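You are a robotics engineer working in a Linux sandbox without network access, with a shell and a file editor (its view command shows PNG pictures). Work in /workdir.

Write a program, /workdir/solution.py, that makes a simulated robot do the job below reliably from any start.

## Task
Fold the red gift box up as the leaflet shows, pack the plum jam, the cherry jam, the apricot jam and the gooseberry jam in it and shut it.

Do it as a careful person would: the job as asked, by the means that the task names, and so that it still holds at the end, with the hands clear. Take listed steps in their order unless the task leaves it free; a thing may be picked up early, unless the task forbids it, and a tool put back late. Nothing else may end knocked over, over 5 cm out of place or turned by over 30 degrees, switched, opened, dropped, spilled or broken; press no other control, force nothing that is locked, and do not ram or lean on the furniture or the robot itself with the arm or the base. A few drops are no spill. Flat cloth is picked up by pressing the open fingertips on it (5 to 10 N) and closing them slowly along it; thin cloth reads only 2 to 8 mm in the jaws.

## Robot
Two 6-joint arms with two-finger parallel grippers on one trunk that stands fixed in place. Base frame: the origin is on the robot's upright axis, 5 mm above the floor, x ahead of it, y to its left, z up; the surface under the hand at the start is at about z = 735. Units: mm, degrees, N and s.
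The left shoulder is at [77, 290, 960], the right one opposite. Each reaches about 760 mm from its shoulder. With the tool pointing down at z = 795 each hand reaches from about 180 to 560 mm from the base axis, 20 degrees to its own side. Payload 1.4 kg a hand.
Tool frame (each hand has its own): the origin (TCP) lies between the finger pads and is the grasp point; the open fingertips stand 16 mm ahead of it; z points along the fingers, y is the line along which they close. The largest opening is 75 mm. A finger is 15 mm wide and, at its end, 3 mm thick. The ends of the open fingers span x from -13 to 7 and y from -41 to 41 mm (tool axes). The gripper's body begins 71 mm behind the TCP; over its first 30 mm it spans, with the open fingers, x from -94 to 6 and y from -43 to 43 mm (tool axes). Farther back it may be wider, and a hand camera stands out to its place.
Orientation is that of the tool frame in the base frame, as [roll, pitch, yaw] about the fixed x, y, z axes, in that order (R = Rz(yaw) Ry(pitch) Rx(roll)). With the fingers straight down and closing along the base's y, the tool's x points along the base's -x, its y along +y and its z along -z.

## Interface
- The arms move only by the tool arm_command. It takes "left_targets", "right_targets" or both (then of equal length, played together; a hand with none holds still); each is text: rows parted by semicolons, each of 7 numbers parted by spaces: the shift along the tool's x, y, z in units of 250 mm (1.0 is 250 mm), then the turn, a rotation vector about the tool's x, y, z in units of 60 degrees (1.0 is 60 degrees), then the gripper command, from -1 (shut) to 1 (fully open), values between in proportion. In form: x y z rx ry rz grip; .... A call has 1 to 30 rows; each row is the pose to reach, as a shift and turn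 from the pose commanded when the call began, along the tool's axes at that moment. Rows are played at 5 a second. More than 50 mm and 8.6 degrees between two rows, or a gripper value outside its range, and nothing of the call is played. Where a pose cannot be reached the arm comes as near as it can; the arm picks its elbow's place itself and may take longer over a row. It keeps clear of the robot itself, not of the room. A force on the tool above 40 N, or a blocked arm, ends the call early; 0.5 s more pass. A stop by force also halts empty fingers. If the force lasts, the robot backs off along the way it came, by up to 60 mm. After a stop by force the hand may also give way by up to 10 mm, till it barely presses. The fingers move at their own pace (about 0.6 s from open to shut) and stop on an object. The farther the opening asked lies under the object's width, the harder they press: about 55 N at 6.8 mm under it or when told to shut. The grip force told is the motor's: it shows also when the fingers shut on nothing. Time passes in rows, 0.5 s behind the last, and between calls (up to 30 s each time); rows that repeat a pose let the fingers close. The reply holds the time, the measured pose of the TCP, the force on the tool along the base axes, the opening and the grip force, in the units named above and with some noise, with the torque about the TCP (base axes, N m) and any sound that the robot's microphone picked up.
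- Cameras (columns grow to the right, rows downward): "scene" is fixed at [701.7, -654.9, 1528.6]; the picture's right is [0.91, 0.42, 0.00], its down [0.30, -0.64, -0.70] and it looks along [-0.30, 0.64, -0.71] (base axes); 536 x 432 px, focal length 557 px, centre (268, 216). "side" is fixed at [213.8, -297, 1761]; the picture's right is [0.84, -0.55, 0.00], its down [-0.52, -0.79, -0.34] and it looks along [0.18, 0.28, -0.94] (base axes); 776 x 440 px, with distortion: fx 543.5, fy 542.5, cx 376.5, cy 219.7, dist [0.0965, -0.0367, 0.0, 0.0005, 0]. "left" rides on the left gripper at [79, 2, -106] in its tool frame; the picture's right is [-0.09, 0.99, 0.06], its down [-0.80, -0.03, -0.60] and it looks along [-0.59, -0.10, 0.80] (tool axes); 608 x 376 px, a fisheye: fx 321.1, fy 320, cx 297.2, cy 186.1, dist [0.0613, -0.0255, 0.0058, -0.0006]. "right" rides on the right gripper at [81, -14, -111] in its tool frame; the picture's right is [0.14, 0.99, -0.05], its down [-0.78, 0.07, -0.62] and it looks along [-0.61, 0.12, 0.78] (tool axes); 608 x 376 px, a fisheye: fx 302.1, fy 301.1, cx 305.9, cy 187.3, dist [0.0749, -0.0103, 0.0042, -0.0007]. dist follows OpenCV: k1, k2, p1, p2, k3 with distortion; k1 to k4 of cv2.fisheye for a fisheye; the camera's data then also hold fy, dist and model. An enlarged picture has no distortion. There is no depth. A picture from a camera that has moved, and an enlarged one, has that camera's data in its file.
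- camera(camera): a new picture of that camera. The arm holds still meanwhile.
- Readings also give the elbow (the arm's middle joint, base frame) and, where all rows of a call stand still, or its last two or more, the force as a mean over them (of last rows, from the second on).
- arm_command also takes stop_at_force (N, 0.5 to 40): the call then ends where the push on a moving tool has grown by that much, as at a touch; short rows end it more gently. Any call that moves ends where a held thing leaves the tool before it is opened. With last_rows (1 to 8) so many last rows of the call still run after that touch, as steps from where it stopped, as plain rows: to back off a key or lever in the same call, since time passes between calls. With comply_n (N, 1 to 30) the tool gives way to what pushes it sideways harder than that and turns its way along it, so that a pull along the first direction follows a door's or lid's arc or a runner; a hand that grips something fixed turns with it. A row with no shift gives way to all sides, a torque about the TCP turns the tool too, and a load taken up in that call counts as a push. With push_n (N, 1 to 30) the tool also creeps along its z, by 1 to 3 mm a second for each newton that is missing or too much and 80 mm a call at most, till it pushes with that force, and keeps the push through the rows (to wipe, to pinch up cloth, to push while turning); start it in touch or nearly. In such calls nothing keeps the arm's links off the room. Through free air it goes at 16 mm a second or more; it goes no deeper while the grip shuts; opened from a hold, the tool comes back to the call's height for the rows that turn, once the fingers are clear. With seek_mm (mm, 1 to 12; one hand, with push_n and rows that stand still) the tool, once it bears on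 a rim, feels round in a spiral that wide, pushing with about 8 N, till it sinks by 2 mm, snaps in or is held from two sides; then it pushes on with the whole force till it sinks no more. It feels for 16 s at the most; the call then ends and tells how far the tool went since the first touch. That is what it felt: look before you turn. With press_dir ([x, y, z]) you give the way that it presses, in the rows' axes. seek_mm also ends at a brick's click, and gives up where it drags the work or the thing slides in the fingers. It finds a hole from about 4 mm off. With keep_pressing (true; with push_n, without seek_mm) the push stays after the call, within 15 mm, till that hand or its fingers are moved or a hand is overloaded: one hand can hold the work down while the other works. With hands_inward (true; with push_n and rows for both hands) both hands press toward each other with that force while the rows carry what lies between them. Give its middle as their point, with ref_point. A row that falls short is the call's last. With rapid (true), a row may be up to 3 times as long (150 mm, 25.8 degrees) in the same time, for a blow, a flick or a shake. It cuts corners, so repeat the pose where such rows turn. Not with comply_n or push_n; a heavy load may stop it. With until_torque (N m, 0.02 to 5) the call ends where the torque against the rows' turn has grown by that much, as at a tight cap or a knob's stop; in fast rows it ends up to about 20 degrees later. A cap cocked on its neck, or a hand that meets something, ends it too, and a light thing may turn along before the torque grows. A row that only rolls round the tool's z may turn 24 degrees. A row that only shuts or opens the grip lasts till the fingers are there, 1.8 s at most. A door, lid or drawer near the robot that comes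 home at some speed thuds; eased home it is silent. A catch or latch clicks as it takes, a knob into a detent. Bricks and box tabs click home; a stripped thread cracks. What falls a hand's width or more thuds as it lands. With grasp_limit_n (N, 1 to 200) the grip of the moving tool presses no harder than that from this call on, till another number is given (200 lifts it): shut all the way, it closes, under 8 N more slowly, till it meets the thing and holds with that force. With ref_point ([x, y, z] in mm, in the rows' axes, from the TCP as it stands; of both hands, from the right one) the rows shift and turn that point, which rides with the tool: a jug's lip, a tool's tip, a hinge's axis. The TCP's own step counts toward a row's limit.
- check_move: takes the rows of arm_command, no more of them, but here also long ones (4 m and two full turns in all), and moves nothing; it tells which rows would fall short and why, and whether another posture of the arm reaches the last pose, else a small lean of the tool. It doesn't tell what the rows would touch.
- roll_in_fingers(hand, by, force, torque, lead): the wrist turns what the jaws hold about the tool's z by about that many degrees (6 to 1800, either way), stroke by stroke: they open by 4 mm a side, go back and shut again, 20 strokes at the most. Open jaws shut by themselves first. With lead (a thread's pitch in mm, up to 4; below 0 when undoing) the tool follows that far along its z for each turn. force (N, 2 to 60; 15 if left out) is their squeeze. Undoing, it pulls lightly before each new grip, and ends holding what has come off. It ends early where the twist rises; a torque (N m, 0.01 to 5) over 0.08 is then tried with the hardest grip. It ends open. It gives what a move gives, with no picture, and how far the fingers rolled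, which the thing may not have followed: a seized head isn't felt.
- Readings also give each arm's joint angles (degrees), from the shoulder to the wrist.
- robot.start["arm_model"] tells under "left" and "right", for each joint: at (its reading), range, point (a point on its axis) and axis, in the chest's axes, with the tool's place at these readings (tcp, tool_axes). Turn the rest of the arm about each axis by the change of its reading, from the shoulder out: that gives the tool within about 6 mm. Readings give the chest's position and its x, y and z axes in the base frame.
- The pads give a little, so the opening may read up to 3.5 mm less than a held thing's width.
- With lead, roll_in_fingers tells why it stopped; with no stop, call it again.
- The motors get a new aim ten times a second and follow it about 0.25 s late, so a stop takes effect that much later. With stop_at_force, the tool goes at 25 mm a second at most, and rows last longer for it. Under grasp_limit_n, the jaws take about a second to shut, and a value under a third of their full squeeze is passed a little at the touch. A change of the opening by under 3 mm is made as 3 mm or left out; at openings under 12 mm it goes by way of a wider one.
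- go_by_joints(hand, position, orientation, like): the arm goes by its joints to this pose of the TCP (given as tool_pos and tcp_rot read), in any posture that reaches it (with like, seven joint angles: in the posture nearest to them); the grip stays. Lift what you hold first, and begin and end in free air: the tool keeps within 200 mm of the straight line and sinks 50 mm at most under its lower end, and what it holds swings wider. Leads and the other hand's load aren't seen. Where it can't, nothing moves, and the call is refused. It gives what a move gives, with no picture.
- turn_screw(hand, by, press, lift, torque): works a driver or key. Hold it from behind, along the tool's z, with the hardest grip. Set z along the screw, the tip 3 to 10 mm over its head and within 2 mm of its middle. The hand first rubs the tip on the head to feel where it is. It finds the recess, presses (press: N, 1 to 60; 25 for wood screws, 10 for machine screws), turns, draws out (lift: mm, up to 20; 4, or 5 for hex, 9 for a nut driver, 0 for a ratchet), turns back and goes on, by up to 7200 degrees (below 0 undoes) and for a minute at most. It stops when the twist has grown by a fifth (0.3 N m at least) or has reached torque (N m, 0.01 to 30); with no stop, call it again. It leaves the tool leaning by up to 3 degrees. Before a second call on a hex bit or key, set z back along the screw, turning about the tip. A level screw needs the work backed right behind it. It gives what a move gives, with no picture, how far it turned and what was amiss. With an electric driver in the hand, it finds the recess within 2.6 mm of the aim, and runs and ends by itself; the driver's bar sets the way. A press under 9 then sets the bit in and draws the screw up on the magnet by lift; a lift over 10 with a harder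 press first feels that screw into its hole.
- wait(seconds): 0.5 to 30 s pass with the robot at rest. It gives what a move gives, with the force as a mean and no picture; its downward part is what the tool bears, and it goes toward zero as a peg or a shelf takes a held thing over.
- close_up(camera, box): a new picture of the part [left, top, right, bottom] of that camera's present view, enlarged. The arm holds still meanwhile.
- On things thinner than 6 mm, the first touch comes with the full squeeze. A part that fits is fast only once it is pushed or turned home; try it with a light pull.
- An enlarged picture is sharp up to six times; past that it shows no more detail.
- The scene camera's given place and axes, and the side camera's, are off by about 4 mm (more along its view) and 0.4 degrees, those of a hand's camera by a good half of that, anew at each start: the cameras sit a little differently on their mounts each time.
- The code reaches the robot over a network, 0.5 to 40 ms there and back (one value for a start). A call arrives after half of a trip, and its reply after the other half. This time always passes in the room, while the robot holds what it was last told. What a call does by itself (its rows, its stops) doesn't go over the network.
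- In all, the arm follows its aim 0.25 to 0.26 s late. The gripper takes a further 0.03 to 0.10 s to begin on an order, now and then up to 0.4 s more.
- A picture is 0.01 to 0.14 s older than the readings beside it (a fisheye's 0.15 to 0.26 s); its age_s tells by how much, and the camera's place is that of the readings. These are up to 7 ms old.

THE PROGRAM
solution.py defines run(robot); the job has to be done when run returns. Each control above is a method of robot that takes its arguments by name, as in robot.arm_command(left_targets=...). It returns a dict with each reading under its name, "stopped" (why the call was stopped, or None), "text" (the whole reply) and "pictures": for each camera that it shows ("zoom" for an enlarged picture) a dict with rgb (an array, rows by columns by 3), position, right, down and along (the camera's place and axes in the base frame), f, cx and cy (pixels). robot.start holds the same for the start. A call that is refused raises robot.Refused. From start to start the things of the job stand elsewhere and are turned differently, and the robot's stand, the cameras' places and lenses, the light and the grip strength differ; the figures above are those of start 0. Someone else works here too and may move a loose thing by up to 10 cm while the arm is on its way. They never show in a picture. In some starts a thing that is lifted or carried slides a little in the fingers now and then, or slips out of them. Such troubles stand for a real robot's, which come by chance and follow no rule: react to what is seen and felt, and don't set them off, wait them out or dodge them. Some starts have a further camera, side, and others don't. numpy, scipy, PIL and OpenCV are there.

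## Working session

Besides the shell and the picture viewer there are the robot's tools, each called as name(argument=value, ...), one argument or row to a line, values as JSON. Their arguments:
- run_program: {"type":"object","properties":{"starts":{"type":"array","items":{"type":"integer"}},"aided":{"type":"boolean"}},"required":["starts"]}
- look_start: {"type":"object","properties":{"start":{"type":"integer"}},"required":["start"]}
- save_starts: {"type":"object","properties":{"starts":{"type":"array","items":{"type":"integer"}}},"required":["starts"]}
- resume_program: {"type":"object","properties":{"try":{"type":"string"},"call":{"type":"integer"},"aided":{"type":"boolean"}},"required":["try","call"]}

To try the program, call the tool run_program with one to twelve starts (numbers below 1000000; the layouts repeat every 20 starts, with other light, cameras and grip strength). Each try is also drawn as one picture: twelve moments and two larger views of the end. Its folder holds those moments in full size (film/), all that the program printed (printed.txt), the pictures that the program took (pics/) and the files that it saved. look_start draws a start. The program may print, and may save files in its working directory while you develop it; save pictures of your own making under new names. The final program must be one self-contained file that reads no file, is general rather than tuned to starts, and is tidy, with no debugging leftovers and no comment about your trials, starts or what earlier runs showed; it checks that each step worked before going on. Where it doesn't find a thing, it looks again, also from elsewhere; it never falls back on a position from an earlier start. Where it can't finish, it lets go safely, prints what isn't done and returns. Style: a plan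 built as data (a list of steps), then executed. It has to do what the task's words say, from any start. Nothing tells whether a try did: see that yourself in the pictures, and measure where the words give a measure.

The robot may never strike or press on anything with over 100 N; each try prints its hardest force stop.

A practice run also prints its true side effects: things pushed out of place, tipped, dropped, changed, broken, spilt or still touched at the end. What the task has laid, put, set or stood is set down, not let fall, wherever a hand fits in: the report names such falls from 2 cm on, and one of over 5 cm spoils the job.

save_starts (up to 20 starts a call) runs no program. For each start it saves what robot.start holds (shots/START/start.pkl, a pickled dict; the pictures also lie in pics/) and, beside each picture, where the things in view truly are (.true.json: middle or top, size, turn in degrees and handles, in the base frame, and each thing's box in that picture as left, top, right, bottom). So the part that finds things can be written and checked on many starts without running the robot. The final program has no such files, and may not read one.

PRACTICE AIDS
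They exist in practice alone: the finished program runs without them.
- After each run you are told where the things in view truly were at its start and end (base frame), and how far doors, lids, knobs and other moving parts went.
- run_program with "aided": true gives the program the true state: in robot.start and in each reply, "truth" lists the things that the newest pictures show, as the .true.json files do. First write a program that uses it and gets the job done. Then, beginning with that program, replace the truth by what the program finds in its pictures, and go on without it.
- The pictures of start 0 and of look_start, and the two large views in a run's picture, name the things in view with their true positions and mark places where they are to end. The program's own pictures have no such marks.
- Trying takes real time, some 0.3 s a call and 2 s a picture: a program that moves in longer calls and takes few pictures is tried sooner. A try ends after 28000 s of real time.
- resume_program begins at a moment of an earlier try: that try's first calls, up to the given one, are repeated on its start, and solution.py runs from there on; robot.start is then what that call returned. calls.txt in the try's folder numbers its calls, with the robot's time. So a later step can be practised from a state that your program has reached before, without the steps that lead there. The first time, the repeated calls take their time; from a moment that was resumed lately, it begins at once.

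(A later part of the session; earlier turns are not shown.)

run_program(
  starts=[11,12,6,9,15,17,2,0,7,13],
  aided=true,
)

```text
start 11: the program did not end by itself; ended at 102 s after 74 calls; force stops 0; side effects: none; picture: runs/071_start11/film.png
truly, at the start (base frame, mm): red gift box middle [284.0, -33.0, 735.0], turned -166.0 degrees; plum jam middle [500.0, -18.0, 762.0], turned 23.0 degrees; red gift box inside top [284.0, -34.0, 736.0], turned -166.0 degrees; cherry jam middle [505.0, -108.0, 762.0], turned -53.0 degrees; apricot jam middle [508.0, 47.0, 762.0], turned 50.0 degrees; gooseberry jam middle [491.0, 129.0, 762.0], turned -149.0 degrees; red gift box lid middle [333.0, -226.0, 735.0], turned to 0.0 degrees (shut 90.0, open 0.0); red gift box back wall middle [309.0, -132.0, 735.0], turned to -0.0 degrees (shut 90.0, open 0.0); red gift box left lid wing middle [437.0, -202.0, 735.0], turned to 0.0 degrees (shut 90.0, open 0.0); red gift box left back ear middle [422.0, -102.0, 735.0], turned to 0.0 degrees (shut 90.0, open 0.0); red gift box lid flap middle [356.0, -315.0, 735.0], turned to 0.0 degrees (shut 90.0, open 0.0); red gift box inner wall middle [244.0, 122.0, 735.0], turned to -0.0 degrees (shut 90.0, open 0.0); red gift box right lid wing middle [231.0, -255.0, 735.0], turned to 0.0 degrees (shut 90.0, open 0.0); red gift box wall top middle [251.0, 94.0, 735.0], turned to -0.0 degrees (shut 90.0, open 0.0); red gift box right back ear middle [196.0, -160.0, 735.0], turned to 0.0 degrees (shut 90.0, open 0.0); red gift box left front ear middle [372.0, 96.0, 735.0], turned to -0.0 degrees (shut 90.0, open 0.0)
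truly, at the end (base frame, mm): red gift box middle [284.0, -33.0, 735.0], turned -166.0 degrees; plum jam middle [500.0, -18.0, 762.0], turned 23.0 degrees; red gift box inside top [284.0, -34.0, 736.0], turned -166.0 degrees; cherry jam middle [505.0, -108.0, 762.0], turned -53.0 degrees; apricot jam middle [508.0, 47.0, 762.0], turned 50.0 degrees; gooseberry jam middle [491.0, 129.0, 762.0], turned -149.0 degrees; red gift box lid flap middle [356.0, -315.0, 735.0], turned to 0.0 degrees (shut 90.0, open 0.0); red gift box right lid wing middle [231.0, -255.0, 735.0], turned to 0.0 degrees (shut 90.0, open 0.0); red gift box lid middle [333.0, -226.0, 735.0], turned to 0.0 degrees (shut 90.0, open 0.0); red gift box left lid wing middle [437.0, -202.0, 735.0], turned to 0.0 degrees (shut 90.0, open 0.0); red gift box right back ear middle [196.0, -160.0, 735.0], turned to 0.0 degrees (shut 90.0, open 0.0); red gift box back wall middle [309.0, -132.0, 735.0], turned to -0.0 degrees (shut 90.0, open 0.0); red gift box inner wall middle [244.0, 122.0, 735.0], turned to -0.0 degrees (shut 90.0, open 0.0); red gift box wall top middle [251.0, 94.0, 735.0], turned to -0.0 degrees (shut 90.0, open 0.0); red gift box left front ear middle [372.0, 96.0, 735.0], turned to -0.0 degrees (shut 90.0, open 0.0); red gift box left back ear middle [422.0, -102.0, 735.0], turned to 0.0 degrees (shut 90.0, open 0.0)
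truly, parts that move: red gift box lid turns from 90 (shut) to 0 (open) degrees: 0 at the start, 0 to 0 on the way, 0 at the end; red gift box back wall turns from 90 (shut) to 0 (open) degrees: -0 at the start, -0 to -0 on the way, -0 at the end; red gift box left lid wing turns from 90 (shut) to 0 (open) degrees: 0 at the start, 0 to 0 on the way, 0 at the end; red gift box left back ear turns from 90 (shut) to 0 (open) degrees: 0 at the start, 0 to 0 on the way, 0 at the end; red gift box lid flap turns from 90 (shut) to 0 (open) degrees: 0 at the start, 0 to 0 on the way, 0 at the end; red gift box inner wall turns from 90 (shut) to 0 (open) degrees: -0 at the start, -0 to -0 on the way, -0 at the end; red gift box right lid wing turns from 90 (shut) to 0 (open) degrees: 0 at the start, 0 to 0 on the way, 0 at the end; red gift box wall top turns from 90 (shut) to 0 (open) degrees: -0 at the start, -0 to -0 on the way, -0 at the end

start 12: the program ran to its end; ended at 2901 s after 1388 calls; force stops 0; side effects: none; picture: runs/071_start12/film.png
truly, at the start (base frame, mm): red gift box middle [312.0, -80.0, 744.0], turned 164.0 degrees; plum jam middle [515.0, 226.0, 770.0], turned 143.0 degrees; red gift box inside top [312.0, -82.0, 746.0], turned 164.0 degrees; cherry jam middle [502.0, 5.0, 770.0], turned 158.0 degrees; apricot jam middle [504.0, -70.0, 770.0], turned -103.0 degrees; gooseberry jam middle [518.0, 103.0, 770.0], turned 71.0 degrees; red gift box back wall middle [285.0, -179.0, 744.0], turned to -0.0 degrees (shut 90.0, open 0.0); red gift box inner wall middle [355.0, 74.0, 744.0], turned to -0.0 degrees (shut 90.0, open 0.0); red gift box left side middle [425.0, -112.0, 744.0], turned to 0.0 degrees (shut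 90.0, open 0.0); red gift box right side middle [199.0, -48.0, 744.0], turned to 0.0 degrees (shut 90.0, open 0.0); red gift box front wall middle [340.0, 18.0, 744.0], turned to -0.0 degrees (shut 90.0, open 0.0); red gift box left back ear middle [397.0, -210.0, 744.0], turned to 0.0 degrees (shut 90.0, open 0.0); red gift box wall top middle [348.0, 46.0, 744.0], turned to -0.0 degrees (shut 90.0, open 0.0); red gift box right back ear middle [172.0, -146.0, 744.0], turned to 0.0 degrees (shut 90.0, open 0.0); red gift box left front ear middle [453.0, -13.0, 744.0], turned to -0.0 degrees (shut 90.0, open 0.0); red gift box lid middle [258.0, -272.0, 744.0], turned to -0.0 degrees (shut 90.0, open 0.0)
truly, at the end (base frame, mm): red gift box middle [361.0, -59.0, 744.0], turned 179.0 degrees; plum jam middle [326.0, -83.0, 765.0], turned 69.0 degrees; red gift box inside top [361.0, -61.0, 746.0], turned 179.0 degrees; cherry jam middle [391.0, -83.0, 765.0], turned 68.0 degrees; apricot jam middle [323.0, -39.0, 765.0], turned -24.0 degrees; gooseberry jam middle [392.0, -32.0, 765.0], turned 6.0 degrees; red gift box right back ear middle [297.0, -131.0, 770.0], turned to 89.8 degrees (shut 90.0, open 0.0); red gift box back wall middle [360.0, -137.0, 770.0], turned to 87.8 degrees (shut 90.0, open 0.0); red gift box left back ear middle [423.0, -134.0, 770.0], turned to 89.8 degrees (shut 90.0, open 0.0); red gift box lid middle [361.0, -66.0, 792.0], turned to 94.5 degrees (shut 90.0, open 0.0); red gift box right lid wing middle [277.0, -62.0, 773.0], turned to 98.6 degrees (shut 90.0, open 0.0); red gift box right side middle [270.0, -57.0, 770.0], turned to 89.6 degrees (shut 90.0, open 0.0); red gift box left lid wing middle [445.0, -65.0, 773.0],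 turned to 98.5 degrees (shut 90.0, open 0.0)
truly, parts that move: red gift box back wall turns from 90 (shut) to 0 (open) degrees: -0 at the start, -0.7 to 90.8 on the way, 87.8 at the end; red gift box inner wall turns from 90 (shut) to 0 (open) degrees: -0 at the start, -0 to 122.5 on the way, 91 at the end; red gift box left side turns from 90 (shut) to 0 (open) degrees: 0 at the start, 0 to 139.3 on the way, 89.6 at the end; red gift box right side turns from 90 (shut) to 0 (open) degrees: 0 at the start, 0 to 142.6 on the way, 89.6 at the end; red gift box front wall turns from 90 (shut) to 0 (open) degrees: -0 at the start, -1.2 to 91.9 on the way, 89.4 at the end; red gift box left back ear turns from 90 (shut) to 0 (open) degrees: 0 at the start, -10 to 172 on the way, 89.8 at the end; red gift box wall top turns from 90 (shut) to 0 (open) degrees: -0 at the start, -0.2 to 90.6 on the way, 88.2 at the end; red gift box right back ear turns from 90 (shut) to 0 (open) degrees: 0 at the start, -18.1 to 172 on the way, 89.8 at the end
True 18:41:58 2985s []

start 6: the program ran to its end; ended at 2943 s after 1396 calls; force stops 1, the hardest at 67 N; side effects: none; picture: runs/071_start6/film.png
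truly, at the start (base frame, mm): red gift box middle [398.0, -44.0, 736.0], turned -175.0 degrees; plum jam middle [649.0, -51.0, 763.0], turned 121.0 degrees; red gift box inside top [398.0, -46.0, 737.0], turned -175.0 degrees; cherry jam middle [618.0, -156.0, 763.0], turned 19.0 degrees; apricot jam middle [601.0, -302.0, 763.0], turned 127.0 degrees; gooseberry jam middle [616.0, -222.0, 763.0], turned 8.0 degrees; red gift box right front ear middle [272.0, 48.0, 736.0], turned to -0.0 degrees (shut 90.0, open 0.0); red gift box wall top middle [386.0, 87.0, 736.0], turned to -0.0 degrees (shut 90.0, open 0.0); red gift box inner wall middle [384.0, 115.0, 736.0], turned to -0.0 degrees (shut 90.0, open 0.0); red gift box front wall middle [389.0, 58.0, 736.0], turned to -0.0 degrees (shut 90.0, open 0.0); red gift box right lid wing middle [309.0, -255.0, 736.0], turned to 0.0 degrees (shut 90.0, open 0.0); red gift box right side middle [281.0, -54.0, 736.0], turned to 0.0 degrees (shut 90.0, open 0.0); red gift box lid flap middle [422.0, -335.0, 736.0], turned to 0.0 degrees (shut 90.0, open 0.0); red gift box lid middle [415.0, -242.0, 736.0], turned to 0.0 degrees (shut 90.0, open 0.0); red gift box left front ear middle [505.0, 68.0, 736.0], turned to -0.0 degrees (shut 90.0, open 0.0); red gift box right back ear middle [290.0, -155.0, 736.0], turned to 0.0 degrees (shut 90.0, open 0.0)
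truly, at the end (base frame, mm): red gift box middle [358.0, -17.0, 736.0], turned 170.0 degrees; plum jam middle [314.0, -49.0, 758.0], turned -179.0 degrees; red gift box inside top [358.0, -19.0, 737.0], turned 170.0 degrees; cherry jam middle [384.0, -53.0, 758.0], turned 102.0 degrees; apricot jam middle [322.0, 6.0, 758.0], turned -152.0 degrees; gooseberry jam middle [388.0, -4.0, 758.0], turned 28.0 degrees; red gift box back wall middle [344.0, -93.0, 762.0], turned to 88.5 degrees (shut 90.0, open 0.0); red gift box left back ear middle [407.0, -100.0, 762.0], turned to 90.6 degrees (shut 90.0, open 0.0); red gift box right back ear middle [283.0, -78.0, 762.0], turned to 89.5 degrees (shut 90.0, open 0.0); red gift box right front ear middle [310.0, 66.0, 762.0], turned to 89.6 degrees (shut 90.0, open 0.0); red gift box wall top middle [371.0, 55.0, 787.0], turned to 88.1 degrees (shut 90.0, open 0.0); red gift box front wall middle [372.0, 58.0, 762.0], turned to 89.4 degrees (shut 90.0, open 0.0); red gift box inner wall middle [371.0, 51.0, 762.0], turned to 91.1 degrees (shut 90.0, open 0.0); red gift box lid flap middle [370.0, 47.0, 761.0], turned to 86.5 degrees (shut 90.0, open 0.0)
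truly, parts that move: red gift box right front ear turns from 90 (shut) to 0 (open) degrees: -0 at the start, -18.5 to 136.4 on the way, 89.6 at the end; red gift box wall top turns from 90 (shut) to 0 (open) degrees: -0 at the start, -0.2 to 89.7 on the way, 88.1 at the end; red gift box inner wall turns from 90 (shut) to 0 (open) degrees: -0 at the start, -0 to 124.1 on the way, 91.1 at the end; red gift box front wall turns from 90 (shut) to 0 (open) degrees: -0 at the start, -2.2 to 92.5 on the way, 89.4 at the end; red gift box right lid wing turns from 90 (shut) to 0 (open) degrees: 0 at the start, 0 to 172 on the way, 99.3 at the end; red gift box right side turns from 90 (shut) to 0 (open) degrees: 0 at the start, 0 to 142.7 on the way, 89.5 at the end; red gift box lid flap turns from 90 (shut) to 0 (open) degrees: 0 at the start, 0 to 109.9 on the way, 86.5 at the end; red gift box lid turns from 90 (shut) to 0 (open) degrees: 0 at the start, -0.1 to 93.4 on the way, 93.4 at the end
True 18:41:52 2978s []

start 9: the program did not end by itself; ended at 111 s after 80 calls; force stops 0; side effects: none; picture: runs/071_start9/film.png
truly, at the start (base frame, mm): red gift box middle [355.0, -14.0, 748.0], turned 133.0 degrees; plum jam middle [538.0, -191.0, 776.0], turned -179.0 degrees; red gift box inside top [353.0, -16.0, 749.0], turned 133.0 degrees; cherry jam middle [535.0, -124.0, 776.0], turned 28.0 degrees; apricot jam middle [494.0, -259.0, 776.0], turned -74.0 degrees; gooseberry jam middle [559.0, -54.0, 776.0], turned -47.0 degrees; red gift box left lid wing middle [281.0, -231.0, 748.0], turned to 0.0 degrees (shut 90.0, open 0.0); red gift box left back ear middle [361.0, -169.0, 748.0], turned to 0.0 degrees (shut 90.0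, open 0.0); red gift box lid middle [210.0, -151.0, 748.0], turned to -0.0 degrees (shut 90.0, open 0.0); red gift box right side middle [274.0, 71.0, 748.0], turned to 0.0 degrees (shut 90.0, open 0.0); red gift box right back ear middle [200.0, 1.0, 748.0], turned to 0.0 degrees (shut 90.0, open 0.0); red gift box back wall middle [280.0, -85.0, 748.0], turned to -0.0 degrees (shut 90.0, open 0.0); red gift box lid flap middle [142.0, -215.0, 748.0], turned to 0.0 degrees (shut 90.0, open 0.0); red gift box left side middle [435.0, -100.0, 748.0], turned to -0.0 degrees (shut 90.0, open 0.0); red gift box right front ear middle [349.0, 141.0, 748.0], turned to -0.0 degrees (shut 90.0, open 0.0); red gift box front wall middle [429.0, 56.0, 748.0], turned to -0.0 degrees (shut 90.0, open 0.0)
truly, at the end (base frame, mm): red gift box middle [355.0, -14.0, 748.0], turned 133.0 degrees; plum jam middle [538.0, -191.0, 776.0], turned -179.0 degrees; red gift box inside top [353.0, -16.0, 749.0], turned 133.0 degrees; cherry jam middle [535.0, -124.0, 776.0], turned 28.0 degrees; apricot jam middle [494.0, -259.0, 776.0], turned -74.0 degrees; gooseberry jam middle [559.0, -54.0, 776.0], turned -47.0 degrees; red gift box left lid wing middle [281.0, -231.0, 748.0], turned to 0.0 degrees (shut 90.0, open 0.0); red gift box lid flap middle [142.0, -215.0, 748.0], turned to 0.0 degrees (shut 90.0, open 0.0); red gift box left back ear middle [361.0, -169.0, 748.0], turned to 0.0 degrees (shut 90.0, open 0.0); red gift box lid middle [210.0, -151.0, 748.0], turned to -0.0 degrees (shut 90.0, open 0.0); red gift box right front ear middle [349.0, 141.0, 748.0], turned to -0.0 degrees (shut 90.0, open 0.0); red gift box back wall middle [280.0, -85.0, 748.0], turned to -0.0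 degrees (shut 90.0, open 0.0); jam board middle [536.0, -163.0, 751.0], turned -107.0 degrees; red gift box left side middle [435.0, -100.0, 748.0], turned to -0.0 degrees (shut 90.0, open 0.0); red gift box right side middle [274.0, 71.0, 748.0], turned to 0.0 degrees (shut 90.0, open 0.0); red gift box inner wall middle [471.0, 95.0, 748.0], turned to -0.0 degrees (shut 90.0, open 0.0)
truly, parts that move: red gift box left lid wing turns from 90 (shut) to 0 (open) degrees: 0 at the start, 0 to 0 on the way, 0 at the end; red gift box left back ear turns from 90 (shut) to 0 (open) degrees: 0 at the start, 0 to 0 on the way, 0 at the end; red gift box lid turns from 90 (shut) to 0 (open) degrees: -0 at the start, -0 to -0 on the way, -0 at the end; red gift box right side turns from 90 (shut) to 0 (open) degrees: 0 at the start, 0 to 0 on the way, 0 at the end; red gift box right back ear turns from 90 (shut) to 0 (open) degrees: 0 at the start, 0 to 0 on the way, 0 at the end; red gift box back wall turns from 90 (shut) to 0 (open) degrees: -0 at the start, -0 to -0 on the way, -0 at the end; red gift box lid flap turns from 90 (shut) to 0 (open) degrees: 0 at the start, 0 to 0 on the way, 0 at the end; red gift box left side turns from 90 (shut) to 0 (open) degrees: -0 at the start, -0 to -0 on the way, -0 at the end

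start 15: the program ran to its end; ended at 3292 s after 1643 calls; force stops 0; side effects: none; picture: runs/071_start15/film.png
truly, at the start (base frame, mm): red gift box middle [425.0, 3.0, 733.0], turned 177.0 degrees; plum jam middle [651.0, -5.0, 760.0], turned 67.0 degrees; red gift box inside top [425.0, 1.0, 735.0], turned 177.0 degrees; cherry jam middle [626.0, -93.0, 760.0], turned -158.0 degrees; apricot jam middle [653.0, 79.0, 760.0], turned 142.0 degrees; gooseberry jam middle [634.0, -163.0, 760.0], turned -135.0 degrees; red gift box right lid wing middle [307.0, -193.0, 733.0], turned to 0.0 degrees (shut 90.0, open 0.0); red gift box lid middle [414.0, -196.0, 733.0], turned to 0.0 degrees (shut 90.0, open 0.0); red gift box right front ear middle [314.0, 112.0, 733.0], turned to -0.0 degrees (shut 90.0, open 0.0); red gift box wall top middle [432.0, 134.0, 733.0], turned to -0.0 degrees (shut 90.0, open 0.0); red gift box inner wall middle [434.0, 162.0, 733.0], turned to -0.0 degrees (shut 90.0, open 0.0); red gift box front wall middle [431.0, 105.0, 733.0], turned to -0.0 degrees (shut 90.0, open 0.0); red gift box right back ear middle [302.0, -92.0, 733.0], turned to 0.0 degrees (shut 90.0, open 0.0); red gift box back wall middle [419.0, -99.0, 733.0], turned to -0.0 degrees (shut 90.0, open 0.0); red gift box lid flap middle [408.0, -288.0, 733.0], turned to 0.0 degrees (shut 90.0, open 0.0); red gift box right side middle [308.0, 9.0, 733.0], turned to 0.0 degrees (shut 90.0, open 0.0)
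truly, at the end (base frame, mm): red gift box middle [358.0, -13.0, 733.0], turned 174.0 degrees; plum jam middle [324.0, -32.0, 756.0], turned -46.0 degrees; red gift box inside top [357.0, -15.0, 735.0], turned 174.0 degrees; cherry jam middle [389.0, -55.0, 756.0], turned -81.0 degrees; apricot jam middle [325.0, 22.0, 756.0], turned 56.0 degrees; gooseberry jam middle [484.0, -102.0, 753.0], turned 101.0 degrees; red gift box lid flap middle [340.0, -179.0, 913.0], turned to 55.9 degrees (shut 90.0, open 0.0); red gift box lid middle [342.0, -159.0, 831.0], turned to 23.5 degrees (shut 90.0, open 0.0); red gift box right lid wing middle [260.0, -134.0, 842.0], turned to 99.2 degrees (shut 90.0, open 0.0); red gift box left lid wing middle [427.0, -152.0, 842.0], turned to 99.2 degrees (shut 90.0, open 0.0); red gift box back wall middle [347.0, -109.0, 750.0], turned to 40.6 degrees (shut 90.0, open 0.0); red gift box wall top middle [366.0, 60.0, 784.0], turned to 88.0 degrees (shut 90.0, open 0.0); red gift box right front ear middle [303.0, 66.0, 759.0], turned to 89.6 degrees (shut 90.0, open 0.0); red gift box right back ear middle [287.0, -74.0, 759.0], turned to 99.7 degrees (shut 90.0, open 0.0); red gift box left back ear middle [414.0, -88.0, 759.0], turned to 99.3 degrees (shut 90.0, open 0.0); red gift box front wall middle [366.0, 63.0, 759.0], turned to 89.4 degrees (shut 90.0, open 0.0)
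truly, parts that move: red gift box right lid wing turns from 90 (shut) to 0 (open) degrees: 0 at the start, 0 to 172 on the way, 99.2 at the end; red gift box lid turns from 90 (shut) to 0 (open) degrees: 0 at the start, -0.1 to 46.9 on the way, 23.5 at the end; red gift box right front ear turns from 90 (shut) to 0 (open) degrees: -0 at the start, -9.5 to 134.5 on the way, 89.6 at the end; red gift box wall top turns from 90 (shut) to 0 (open) degrees: -0 at the start, -0.2 to 88.8 on the way, 88 at the end; red gift box inner wall turns from 90 (shut) to 0 (open) degrees: -0 at the start, -0 to 123.5 on the way, 91.2 at the end; red gift box front wall turns from 90 (shut) to 0 (open) degrees: -0 at the start, -2.6 to 93.3 on the way, 89.4 at the end; red gift box right back ear turns from 90 (shut) to 0 (open) degrees: 0 at the start, -9.4 to 172 on the way, 99.7 at the end; red gift box back wall turns from 90 (shut) to 0 (open) degrees: -0 at the start, -2.9 to 46 on the way, 40.6 at the end
False 18:45:41 3236s ['FAILED 19 pack the gooseberry jam\n']

start 17: the program did not end by itself; ended at 104 s after 74 calls; force stops 0; side effects: none; picture: runs/071_start17/film.png
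truly, at the start (base frame, mm): red gift box middle [267.0, -5.0, 747.0], turned 175.0 degrees; plum jam middle [469.0, -108.0, 775.0], turned -30.0 degrees; red gift box inside top [267.0, -7.0, 749.0], turned 175.0 degrees; cherry jam middle [484.0, -193.0, 775.0], turned 9.0 degrees; apricot jam middle [485.0, -245.0, 775.0], turned 151.0 degrees; gooseberry jam middle [509.0, -343.0, 775.0], turned -170.0 degrees; red gift box left lid wing middle [356.0, -216.0, 747.0], turned to 0.0 degrees (shut 90.0, open 0.0); red gift box lid middle [250.0, -204.0, 747.0], turned to 0.0 degrees (shut 90.0, open 0.0); red gift box lid flap middle [243.0, -296.0, 747.0], turned to 0.0 degrees (shut 90.0, open 0.0); red gift box back wall middle [258.0, -107.0, 747.0], turned to -0.0 degrees (shut 90.0, open 0.0); red gift box front wall middle [275.0, 97.0, 747.0], turned to -0.0 degrees (shut 90.0, open 0.0); red gift box left side middle [383.0, -15.0, 747.0], turned to 0.0 degrees (shut 90.0, open 0.0); red gift box right side middle [150.0, 4.0, 747.0], turned to 0.0 degrees (shut 90.0, open 0.0); red gift box wall top middle [277.0, 125.0, 747.0], turned to -0.0 degrees (shut 90.0, open 0.0); red gift box left back ear middle [375.0, -116.0, 747.0], turned to 0.0 degrees (shut 90.0, open 0.0); red gift box right back ear middle [142.0, -97.0, 747.0], turned to 0.0 degrees (shut 90.0, open 0.0)
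truly, at the end (base frame, mm): red gift box middle [267.0, -5.0, 747.0], turned 175.0 degrees; plum jam middle [469.0, -108.0, 775.0], turned -30.0 degrees; red gift box inside top [267.0, -7.0, 749.0], turned 175.0 degrees; cherry jam middle [484.0, -193.0, 775.0], turned 9.0 degrees; apricot jam middle [485.0, -245.0, 775.0], turned 151.0 degrees; gooseberry jam middle [509.0, -343.0, 775.0], turned -170.0 degrees; red gift box lid flap middle [243.0, -296.0, 747.0], turned to 0.0 degrees (shut 90.0, open 0.0); red gift box left lid wing middle [356.0, -216.0, 747.0], turned to 0.0 degrees (shut 90.0, open 0.0); red gift box lid middle [250.0, -204.0, 747.0], turned to 0.0 degrees (shut 90.0, open 0.0); red gift box right lid wing middle [144.0, -198.0, 747.0], turned to 0.0 degrees (shut 90.0, open 0.0); red gift box inner wall middle [280.0, 154.0, 747.0], turned to -0.0 degrees (shut 90.0, open 0.0); jam board middle [493.0, -210.0, 750.0], turned 102.0 degrees; red gift box wall top middle [277.0, 125.0, 747.0], turned to -0.0 degrees (shut 90.0, open 0.0); red gift box left back ear middle [375.0, -116.0, 747.0], turned to 0.0 degrees (shut 90.0, open 0.0); red gift box back wall middle [258.0, -107.0, 747.0], turned to -0.0 degrees (shut 90.0, open 0.0); red gift box front wall middle [275.0, 97.0, 747.0], turned to -0.0 degrees (shut 90.0, open 0.0)
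truly, parts that move: red gift box left lid wing turns from 90 (shut) to 0 (open) degrees: 0 at the start, 0 to 0 on the way, 0 at the end; red gift box lid turns from 90 (shut) to 0 (open) degrees: 0 at the start, 0 to 0 on the way, 0 at the end; red gift box lid flap turns from 90 (shut) to 0 (open) degrees: 0 at the start, 0 to 0 on the way, 0 at the end; red gift box back wall turns from 90 (shut) to 0 (open) degrees: -0 at the start, -0 to -0 on the way, -0 at the end; red gift box front wall turns from 90 (shut) to 0 (open) degrees: -0 at the start, -0 to -0 on the way, -0 at the end; red gift box left side turns from 90 (shut) to 0 (open) degrees: 0 at the start, 0 to 0 on the way, 0 at the end; red gift box right side turns from 90 (shut) to 0 (open) degrees: 0 at the start, 0 to 0 on the way, 0 at the end; red gift box wall top turns from 90 (shut) to 0 (open) degrees: -0 at the start, -0 to -0 on the way, -0 at the end

start 2: the program did not end by itself; ended at 111 s after 80 calls; force stops 0; side effects: none; picture: runs/071_start2/film.png
truly, at the start (base frame, mm): red gift box middle [430.0, -27.0, 746.0], turned 171.0 degrees; plum jam middle [665.0, 123.0, 774.0], turned -128.0 degrees; red gift box inside top [430.0, -28.0, 748.0], turned 171.0 degrees; cherry jam middle [643.0, 38.0, 774.0], turned 130.0 degrees; apricot jam middle [658.0, -33.0, 774.0], turned -27.0 degrees; gooseberry jam middle [662.0, -141.0, 774.0], turned 88.0 degrees; red gift box right back ear middle [299.0, -109.0, 746.0], turned to 0.0 degrees (shut 90.0, open 0.0); red gift box right lid wing middle [293.0, -210.0, 746.0], turned to 0.0 degrees (shut 90.0, open 0.0); red gift box right front ear middle [331.0, 93.0, 746.0], turned to -0.0 degrees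 (shut 90.0, open 0.0); red gift box back wall middle [414.0, -128.0, 746.0], turned to -0.0 degrees (shut 90.0, open 0.0); red gift box lid middle [399.0, -224.0, 746.0], turned to 0.0 degrees (shut 90.0, open 0.0); red gift box right side middle [314.0, -9.0, 746.0], turned to 0.0 degrees (shut 90.0, open 0.0); red gift box inner wall middle [455.0, 131.0, 746.0], turned to -0.0 degrees (shut 90.0, open 0.0); red gift box wall top middle [451.0, 103.0, 746.0], turned to -0.0 degrees (shut 90.0, open 0.0); red gift box front wall middle [446.0, 74.0, 746.0], turned to -0.0 degrees (shut 90.0, open 0.0); red gift box lid flap middle [385.0, -315.0, 746.0], turned to 0.0 degrees (shut 90.0, open 0.0)
truly, at the end (base frame, mm): red gift box middle [430.0, -27.0, 746.0], turned 171.0 degrees; plum jam middle [665.0, 123.0, 774.0], turned -128.0 degrees; red gift box inside top [430.0, -28.0, 748.0], turned 171.0 degrees; cherry jam middle [643.0, 38.0, 774.0], turned 130.0 degrees; apricot jam middle [658.0, -33.0, 774.0], turned -27.0 degrees; gooseberry jam middle [662.0, -141.0, 774.0], turned 88.0 degrees; red gift box lid flap middle [385.0, -315.0, 746.0], turned to 0.0 degrees (shut 90.0, open 0.0); red gift box right lid wing middle [293.0, -210.0, 746.0], turned to 0.0 degrees (shut 90.0, open 0.0); red gift box lid middle [399.0, -224.0, 746.0], turned to 0.0 degrees (shut 90.0, open 0.0); red gift box left lid wing middle [504.0, -243.0, 746.0], turned to 0.0 degrees (shut 90.0, open 0.0); red gift box right back ear middle [299.0, -109.0, 746.0], turned to 0.0 degrees (shut 90.0, open 0.0); red gift box back wall middle [414.0, -128.0, 746.0], turned to -0.0 degrees (shut 90.0, open 0.0); red gift box inner wall middle [455.0, 131.0, 746.0], turned to -0.0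 degrees (shut 90.0, open 0.0); red gift box right front ear middle [331.0, 93.0, 746.0], turned to -0.0 degrees (shut 90.0, open 0.0); red gift box wall top middle [451.0, 103.0, 746.0], turned to -0.0 degrees (shut 90.0, open 0.0); red gift box left back ear middle [530.0, -146.0, 746.0], turned to 0.0 degrees (shut 90.0, open 0.0)
truly, parts that move: red gift box right back ear turns from 90 (shut) to 0 (open) degrees: 0 at the start, 0 to 0 on the way, 0 at the end; red gift box right lid wing turns from 90 (shut) to 0 (open) degrees: 0 at the start, 0 to 0 on the way, 0 at the end; red gift box right front ear turns from 90 (shut) to 0 (open) degrees: -0 at the start, -0 to -0 on the way, -0 at the end; red gift box back wall turns from 90 (shut) to 0 (open) degrees: -0 at the start, -0 to -0 on the way, -0 at the end; red gift box lid turns from 90 (shut) to 0 (open) degrees: 0 at the start, 0 to 0 on the way, 0 at the end; red gift box right side turns from 90 (shut) to 0 (open) degrees: 0 at the start, 0 to 0 on the way, 0 at the end; red gift box inner wall turns from 90 (shut) to 0 (open) degrees: -0 at the start, -0 to -0 on the way, -0 at the end; red gift box wall top turns from 90 (shut) to 0 (open) degrees: -0 at the start, -0 to -0 on the way, -0 at the end

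start 0: the program ran to its end; ended at 1462 s after 708 calls; force stops 0; side effects: none; picture: runs/071_start0/film.png
truly, at the start (base frame, mm): red gift box middle [324.0, 86.0, 736.0], turned 172.0 degrees; plum jam middle [549.0, 5.0, 762.0], turned -7.0 degrees; red gift box inside top [324.0, 85.0, 738.0], turned 172.0 degrees; cherry jam middle [508.0, -134.0, 762.0], turned -163.0 degrees; apricot jam middle [525.0, -67.0, 762.0], turned -78.0 degrees; gooseberry jam middle [574.0, 80.0, 762.0], turned -99.0 degrees; red gift box front wall middle [339.0, 187.0, 736.0], turned to -0.0 degrees (shut 90.0, open 0.0); red gift box wall top middle [343.0, 216.0, 736.0], turned to -0.0 degrees (shut 90.0, open 0.0); red gift box right side middle [208.0, 103.0, 736.0], turned to 0.0 degrees (shut 90.0, open 0.0); red gift box right front ear middle [223.0, 205.0, 736.0], turned to -0.0 degrees (shut 90.0, open 0.0); red gift box inner wall middle [347.0, 244.0, 736.0], turned to -0.0 degrees (shut 90.0, open 0.0); red gift box left side middle [440.0, 69.0, 736.0], turned to 0.0 degrees (shut 90.0, open 0.0); red gift box back wall middle [309.0, -15.0, 736.0], turned to -0.0 degrees (shut 90.0, open 0.0); red gift box left front ear middle [455.0, 170.0, 736.0], turned to -0.0 degrees (shut 90.0, open 0.0); red gift box right back ear middle [193.0, 3.0, 736.0], turned to 0.0 degrees (shut 90.0, open 0.0); red gift box left back ear middle [425.0, -32.0, 736.0], turned to 0.0 degrees (shut 90.0, open 0.0)
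truly, at the end (base frame, mm): red gift box middle [373.0, 7.0, 736.0], turned 171.0 degrees; plum jam middle [549.0, 5.0, 762.0], turned -7.0 degrees; red gift box inside top [372.0, 5.0, 738.0], turned 171.0 degrees; cherry jam middle [508.0, -134.0, 762.0], turned -163.0 degrees; apricot jam middle [525.0, -67.0, 762.0], turned -78.0 degrees; gooseberry jam middle [574.0, 80.0, 762.0], turned -99.0 degrees; red gift box lid flap middle [324.0, -281.0, 736.0], turned to 0.0 degrees (shut 90.0, open 0.0); red gift box lid middle [340.0, -190.0, 736.0], turned to 0.0 degrees (shut 90.0, open 0.0); red gift box right lid wing middle [234.0, -176.0, 736.0], turned to 0.1 degrees (shut 90.0, open 0.0); red gift box left lid wing middle [444.0, -211.0, 736.0], turned to 0.1 degrees (shut 90.0, open 0.0); red gift box inner wall middle [399.0, 164.0, 737.0], turned to 0.4 degrees (shut 90.0, open 0.0); red gift box wall top middle [394.0, 136.0, 736.0], turned to 1.0 degrees (shut 90.0, open 0.0); red gift box right front ear middle [321.0, 98.0, 764.0], turned to 73.9 degrees (shut 90.0, open 0.0); red gift box front wall middle [389.0, 107.0, 736.0], turned to -0.0 degrees (shut 90.0, open 0.0); red gift box back wall middle [356.0, -94.0, 736.0], turned to -0.0 degrees (shut 90.0, open 0.0); red gift box left back ear middle [425.0, -82.0, 765.0], turned to 79.3 degrees (shut 90.0, open 0.0)
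truly, parts that move: red gift box front wall turns from 90 (shut) to 0 (open) degrees: -0 at the start, -1.5 to 0.6 on the way, -0 at the end; red gift box wall top turns from 90 (shut) to 0 (open) degrees: -0 at the start, -0.2 to 9.5 on the way, 1 at the end; red gift box right side turns from 90 (shut) to 0 (open) degrees: 0 at the start, 0 to 142.1 on the way, 85 at the end; red gift box right front ear turns from 90 (shut) to 0 (open) degrees: -0 at the start, -16.6 to 126.5 on the way, 73.9 at the end; red gift box inner wall turns from 90 (shut) to 0 (open) degrees: -0 at the start, -0.3 to 9.4 on the way, 0.4 at the end; red gift box left side turns from 90 (shut) to 0 (open) degrees: 0 at the start, 0 to 141.6 on the way, 83.5 at the end; red gift box back wall turns from 90 (shut) to 0 (open) degrees: -0 at the start, -1.1 to 1 on the way, -0 at the end; red gift box left front ear turns from 90 (shut) to 0 (open) degrees: -0 at the start, -14.6 to 141.6 on the way, 83.6 at the end
False 18:18:02 1607s ['FAILED 8 raise the front wall\n']

start 7: the program did not end by itself; ended at 113 s after 80 calls; force stops 0; side effects: none; picture: runs/071_start7/film.png
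truly, at the start (base frame, mm): red gift box middle [341.0, 108.0, 750.0], turned 157.0 degrees; plum jam middle [568.0, 149.0, 778.0], turned 52.0 degrees; red gift box inside top [340.0, 106.0, 752.0], turned 157.0 degrees; cherry jam middle [556.0, -110.0, 778.0], turned 21.0 degrees; apricot jam middle [545.0, 11.0, 778.0], turned -94.0 degrees; gooseberry jam middle [556.0, 64.0, 778.0], turned 26.0 degrees; red gift box front wall middle [381.0, 202.0, 750.0], turned to -0.0 degrees (shut 90.0, open 0.0); red gift box left lid wing middle [359.0, -120.0, 750.0], turned to 0.0 degrees (shut 90.0, open 0.0); red gift box wall top middle [392.0, 228.0, 750.0], turned to -0.0 degrees (shut 90.0, open 0.0); red gift box lid middle [262.0, -76.0, 750.0], turned to -0.0 degrees (shut 90.0, open 0.0); red gift box inner wall middle [403.0, 254.0, 750.0], turned to -0.0 degrees (shut 90.0, open 0.0); red gift box right front ear middle [273.0, 248.0, 750.0], turned to -0.0 degrees (shut 90.0, open 0.0); red gift box lid flap middle [226.0, -161.0, 750.0], turned to 0.0 degrees (shut 90.0, open 0.0); red gift box right side middle [233.0, 154.0, 750.0], turned to 0.0 degrees (shut 90.0, open 0.0); red gift box left back ear middle [408.0, -32.0, 750.0], turned to 0.0 degrees (shut 90.0, open 0.0); red gift box back wall middle [300.0, 14.0, 750.0], turned to -0.0 degrees (shut 90.0, open 0.0)
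truly, at the end (base frame, mm): red gift box middle [341.0, 108.0, 750.0], turned 157.0 degrees; plum jam middle [568.0, 149.0, 778.0], turned 52.0 degrees; red gift box inside top [340.0, 106.0, 752.0], turned 157.0 degrees; cherry jam middle [556.0, -110.0, 778.0], turned 21.0 degrees; apricot jam middle [545.0, 11.0, 778.0], turned -94.0 degrees; gooseberry jam middle [556.0, 64.0, 778.0], turned 26.0 degrees; red gift box right front ear middle [273.0, 248.0, 750.0], turned to -0.0 degrees (shut 90.0, open 0.0); red gift box inner wall middle [403.0, 254.0, 750.0], turned to -0.0 degrees (shut 90.0, open 0.0); red gift box wall top middle [392.0, 228.0, 750.0], turned to -0.0 degrees (shut 90.0, open 0.0); red gift box front wall middle [381.0, 202.0, 750.0], turned to -0.0 degrees (shut 90.0, open 0.0); red gift box lid flap middle [226.0, -161.0, 750.0], turned to 0.0 degrees (shut 90.0, open 0.0); red gift box right side middle [233.0, 154.0, 750.0], turned to 0.0 degrees (shut 90.0, open 0.0); red gift box left lid wing middle [359.0, -120.0, 750.0], turned to 0.0 degrees (shut 90.0, open 0.0); red gift box left front ear middle [488.0, 156.0, 750.0], turned to -0.0 degrees (shut 90.0, open 0.0); red gift box lid middle [262.0, -76.0, 750.0], turned to -0.0 degrees (shut 90.0, open 0.0); red gift box right back ear middle [193.0, 60.0, 750.0], turned to 0.0 degrees (shut 90.0, open 0.0)
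truly, parts that move: red gift box front wall turns from 90 (shut) to 0 (open) degrees: -0 at the start, -0 to -0 on the way, -0 at the end; red gift box left lid wing turns from 90 (shut) to 0 (open) degrees: 0 at the start, 0 to 0 on the way, 0 at the end; red gift box wall top turns from 90 (shut) to 0 (open) degrees: -0 at the start, -0 to -0 on the way, -0 at the end; red gift box lid turns from 90 (shut) to 0 (open) degrees: -0 at the start, -0 to -0 on the way, -0 at the end; red gift box inner wall turns from 90 (shut) to 0 (open) degrees: -0 at the start, -0 to -0 on the way, -0 at the end; red gift box right front ear turns from 90 (shut) to 0 (open) degrees: -0 at the start, -0 to -0 on the way, -0 at the end; red gift box lid flap turns from 90 (shut) to 0 (open) degrees: 0 at the start, 0 to 0 on the way, 0 at the end; red gift box right side turns from 90 (shut) to 0 (open) degrees: 0 at the start, 0 to 0 on the way, 0 at the end

start 13: the program did not end by itself; ended at 109 s after 80 calls; force stops 0; side effects: none; picture: runs/071_start13/film.png
truly, at the start (base frame, mm): red gift box middle [421.0, -75.0, 748.0], turned 154.0 degrees; plum jam middle [645.0, -130.0, 775.0], turned -76.0 degrees; red gift box inside top [421.0, -77.0, 750.0], turned 154.0 degrees; cherry jam middle [621.0, -183.0, 775.0], turned -26.0 degrees; apricot jam middle [591.0, -260.0, 775.0], turned -44.0 degrees; gooseberry jam middle [670.0, -44.0, 775.0], turned 114.0 degrees; red gift box right side middle [316.0, -24.0, 748.0], turned to 0.0 degrees (shut 90.0, open 0.0); red gift box right front ear middle [362.0, 68.0, 748.0], turned to -0.0 degrees (shut 90.0, open 0.0); red gift box lid middle [333.0, -254.0, 748.0], turned to -0.0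 degrees (shut 90.0, open 0.0); red gift box right back ear middle [271.0, -115.0, 748.0], turned to 0.0 degrees (shut 90.0, open 0.0); red gift box right lid wing middle [237.0, -210.0, 748.0], turned to 0.0 degrees (shut 90.0, open 0.0); red gift box lid flap middle [293.0, -337.0, 748.0], turned to 0.0 degrees (shut 90.0, open 0.0); red gift box back wall middle [376.0, -167.0, 748.0], turned to -0.0 degrees (shut 90.0, open 0.0); red gift box left lid wing middle [428.0, -304.0, 748.0], turned to 0.0 degrees (shut 90.0, open 0.0); red gift box front wall middle [466.0, 16.0, 748.0], turned to -0.0 degrees (shut 90.0, open 0.0); red gift box wall top middle [479.0, 42.0, 748.0], turned to -0.0 degrees (shut 90.0, open 0.0)
truly, at the end (base frame, mm): red gift box middle [421.0, -75.0, 748.0], turned 154.0 degrees; plum jam middle [645.0, -130.0, 775.0], turned -76.0 degrees; red gift box inside top [421.0, -77.0, 750.0], turned 154.0 degrees; cherry jam middle [621.0, -183.0, 775.0], turned -26.0 degrees; apricot jam middle [591.0, -260.0, 775.0], turned -44.0 degrees; gooseberry jam middle [670.0, -44.0, 775.0], turned 114.0 degrees; red gift box lid flap middle [293.0, -337.0, 748.0], turned to 0.0 degrees (shut 90.0, open 0.0); red gift box lid middle [333.0, -254.0, 748.0], turned to -0.0 degrees (shut 90.0, open 0.0); red gift box left lid wing middle [428.0, -304.0, 748.0], turned to 0.0 degrees (shut 90.0, open 0.0); red gift box right lid wing middle [237.0, -210.0, 748.0], turned to 0.0 degrees (shut 90.0, open 0.0); red gift box back wall middle [376.0, -167.0, 748.0], turned to -0.0 degrees (shut 90.0, open 0.0); red gift box left back ear middle [481.0, -218.0, 748.0], turned to 0.0 degrees (shut 90.0, open 0.0); red gift box right back ear middle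 [271.0, -115.0, 748.0], turned to 0.0 degrees (shut 90.0, open 0.0); red gift box right front ear middle [362.0, 68.0, 748.0], turned to -0.0 degrees (shut 90.0, open 0.0)
truly, parts that move: red gift box right side turns from 90 (shut) to 0 (open) degrees: 0 at the start, 0 to 0 on the way, 0 at the end; red gift box right front ear turns from 90 (shut) to 0 (open) degrees: -0 at the start, -0 to -0 on the way, -0 at the end; red gift box lid turns from 90 (shut) to 0 (open) degrees: -0 at the start, -0 to -0 on the way, -0 at the end; red gift box right back ear turns from 90 (shut) to 0 (open) degrees: 0 at the start, 0 to 0 on the way, 0 at the end; red gift box right lid wing turns from 90 (shut) to 0 (open) degrees: 0 at the start, 0 to 0 on the way, 0 at the end; red gift box lid flap turns from 90 (shut) to 0 (open) degrees: 0 at the start, 0 to 0 on the way, 0 at the end; red gift box back wall turns from 90 (shut) to 0 (open) degrees: -0 at the start, -0 to -0 on the way, -0 at the end; red gift box left lid wing turns from 90 (shut) to 0 (open) degrees: 0 at the start, 0 to 0 on the way, 0 at the end
```

```bash
cd /workdir; ls; for s in 11 9 17; do echo == $s; tail -5 runs/071_start$s/printed.txt; tail -3 runs/071_start$s/log.txt; tail -3 runs/071_start$s/calls.txt; done; wc src/*.py
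```

```text
__pycache__
dev
ed.py
lg.sh
m.png
m1.png
m2.png
mk.sh
mm.py
mont.py
pics
runs
shots
solution.py
src
start0
tr.py
== 11
72 98.2 s wait
73 98.2 s camera
74 101.9 s arm_command
== 9
78 107.0 s wait
79 107.0 s camera
80 110.8 s arm_command
== 17
72 100.5 s wait
73 100.5 s camera
74 104.0 s arm_command
  378  2207 16809 src/a_geom.py
  356  2404 19311 src/b_vision.py
  288  1638 14499 src/c_motion.py
  160  1038  8671 src/d_watch.py
  170   954  8229 src/e_work.py
  260  1839 12952 src/f_fold.py
  162  1060  8689 src/g_pack.py
   57   330  2690 src/y_plan.py
 1831 11470 91850 total
```

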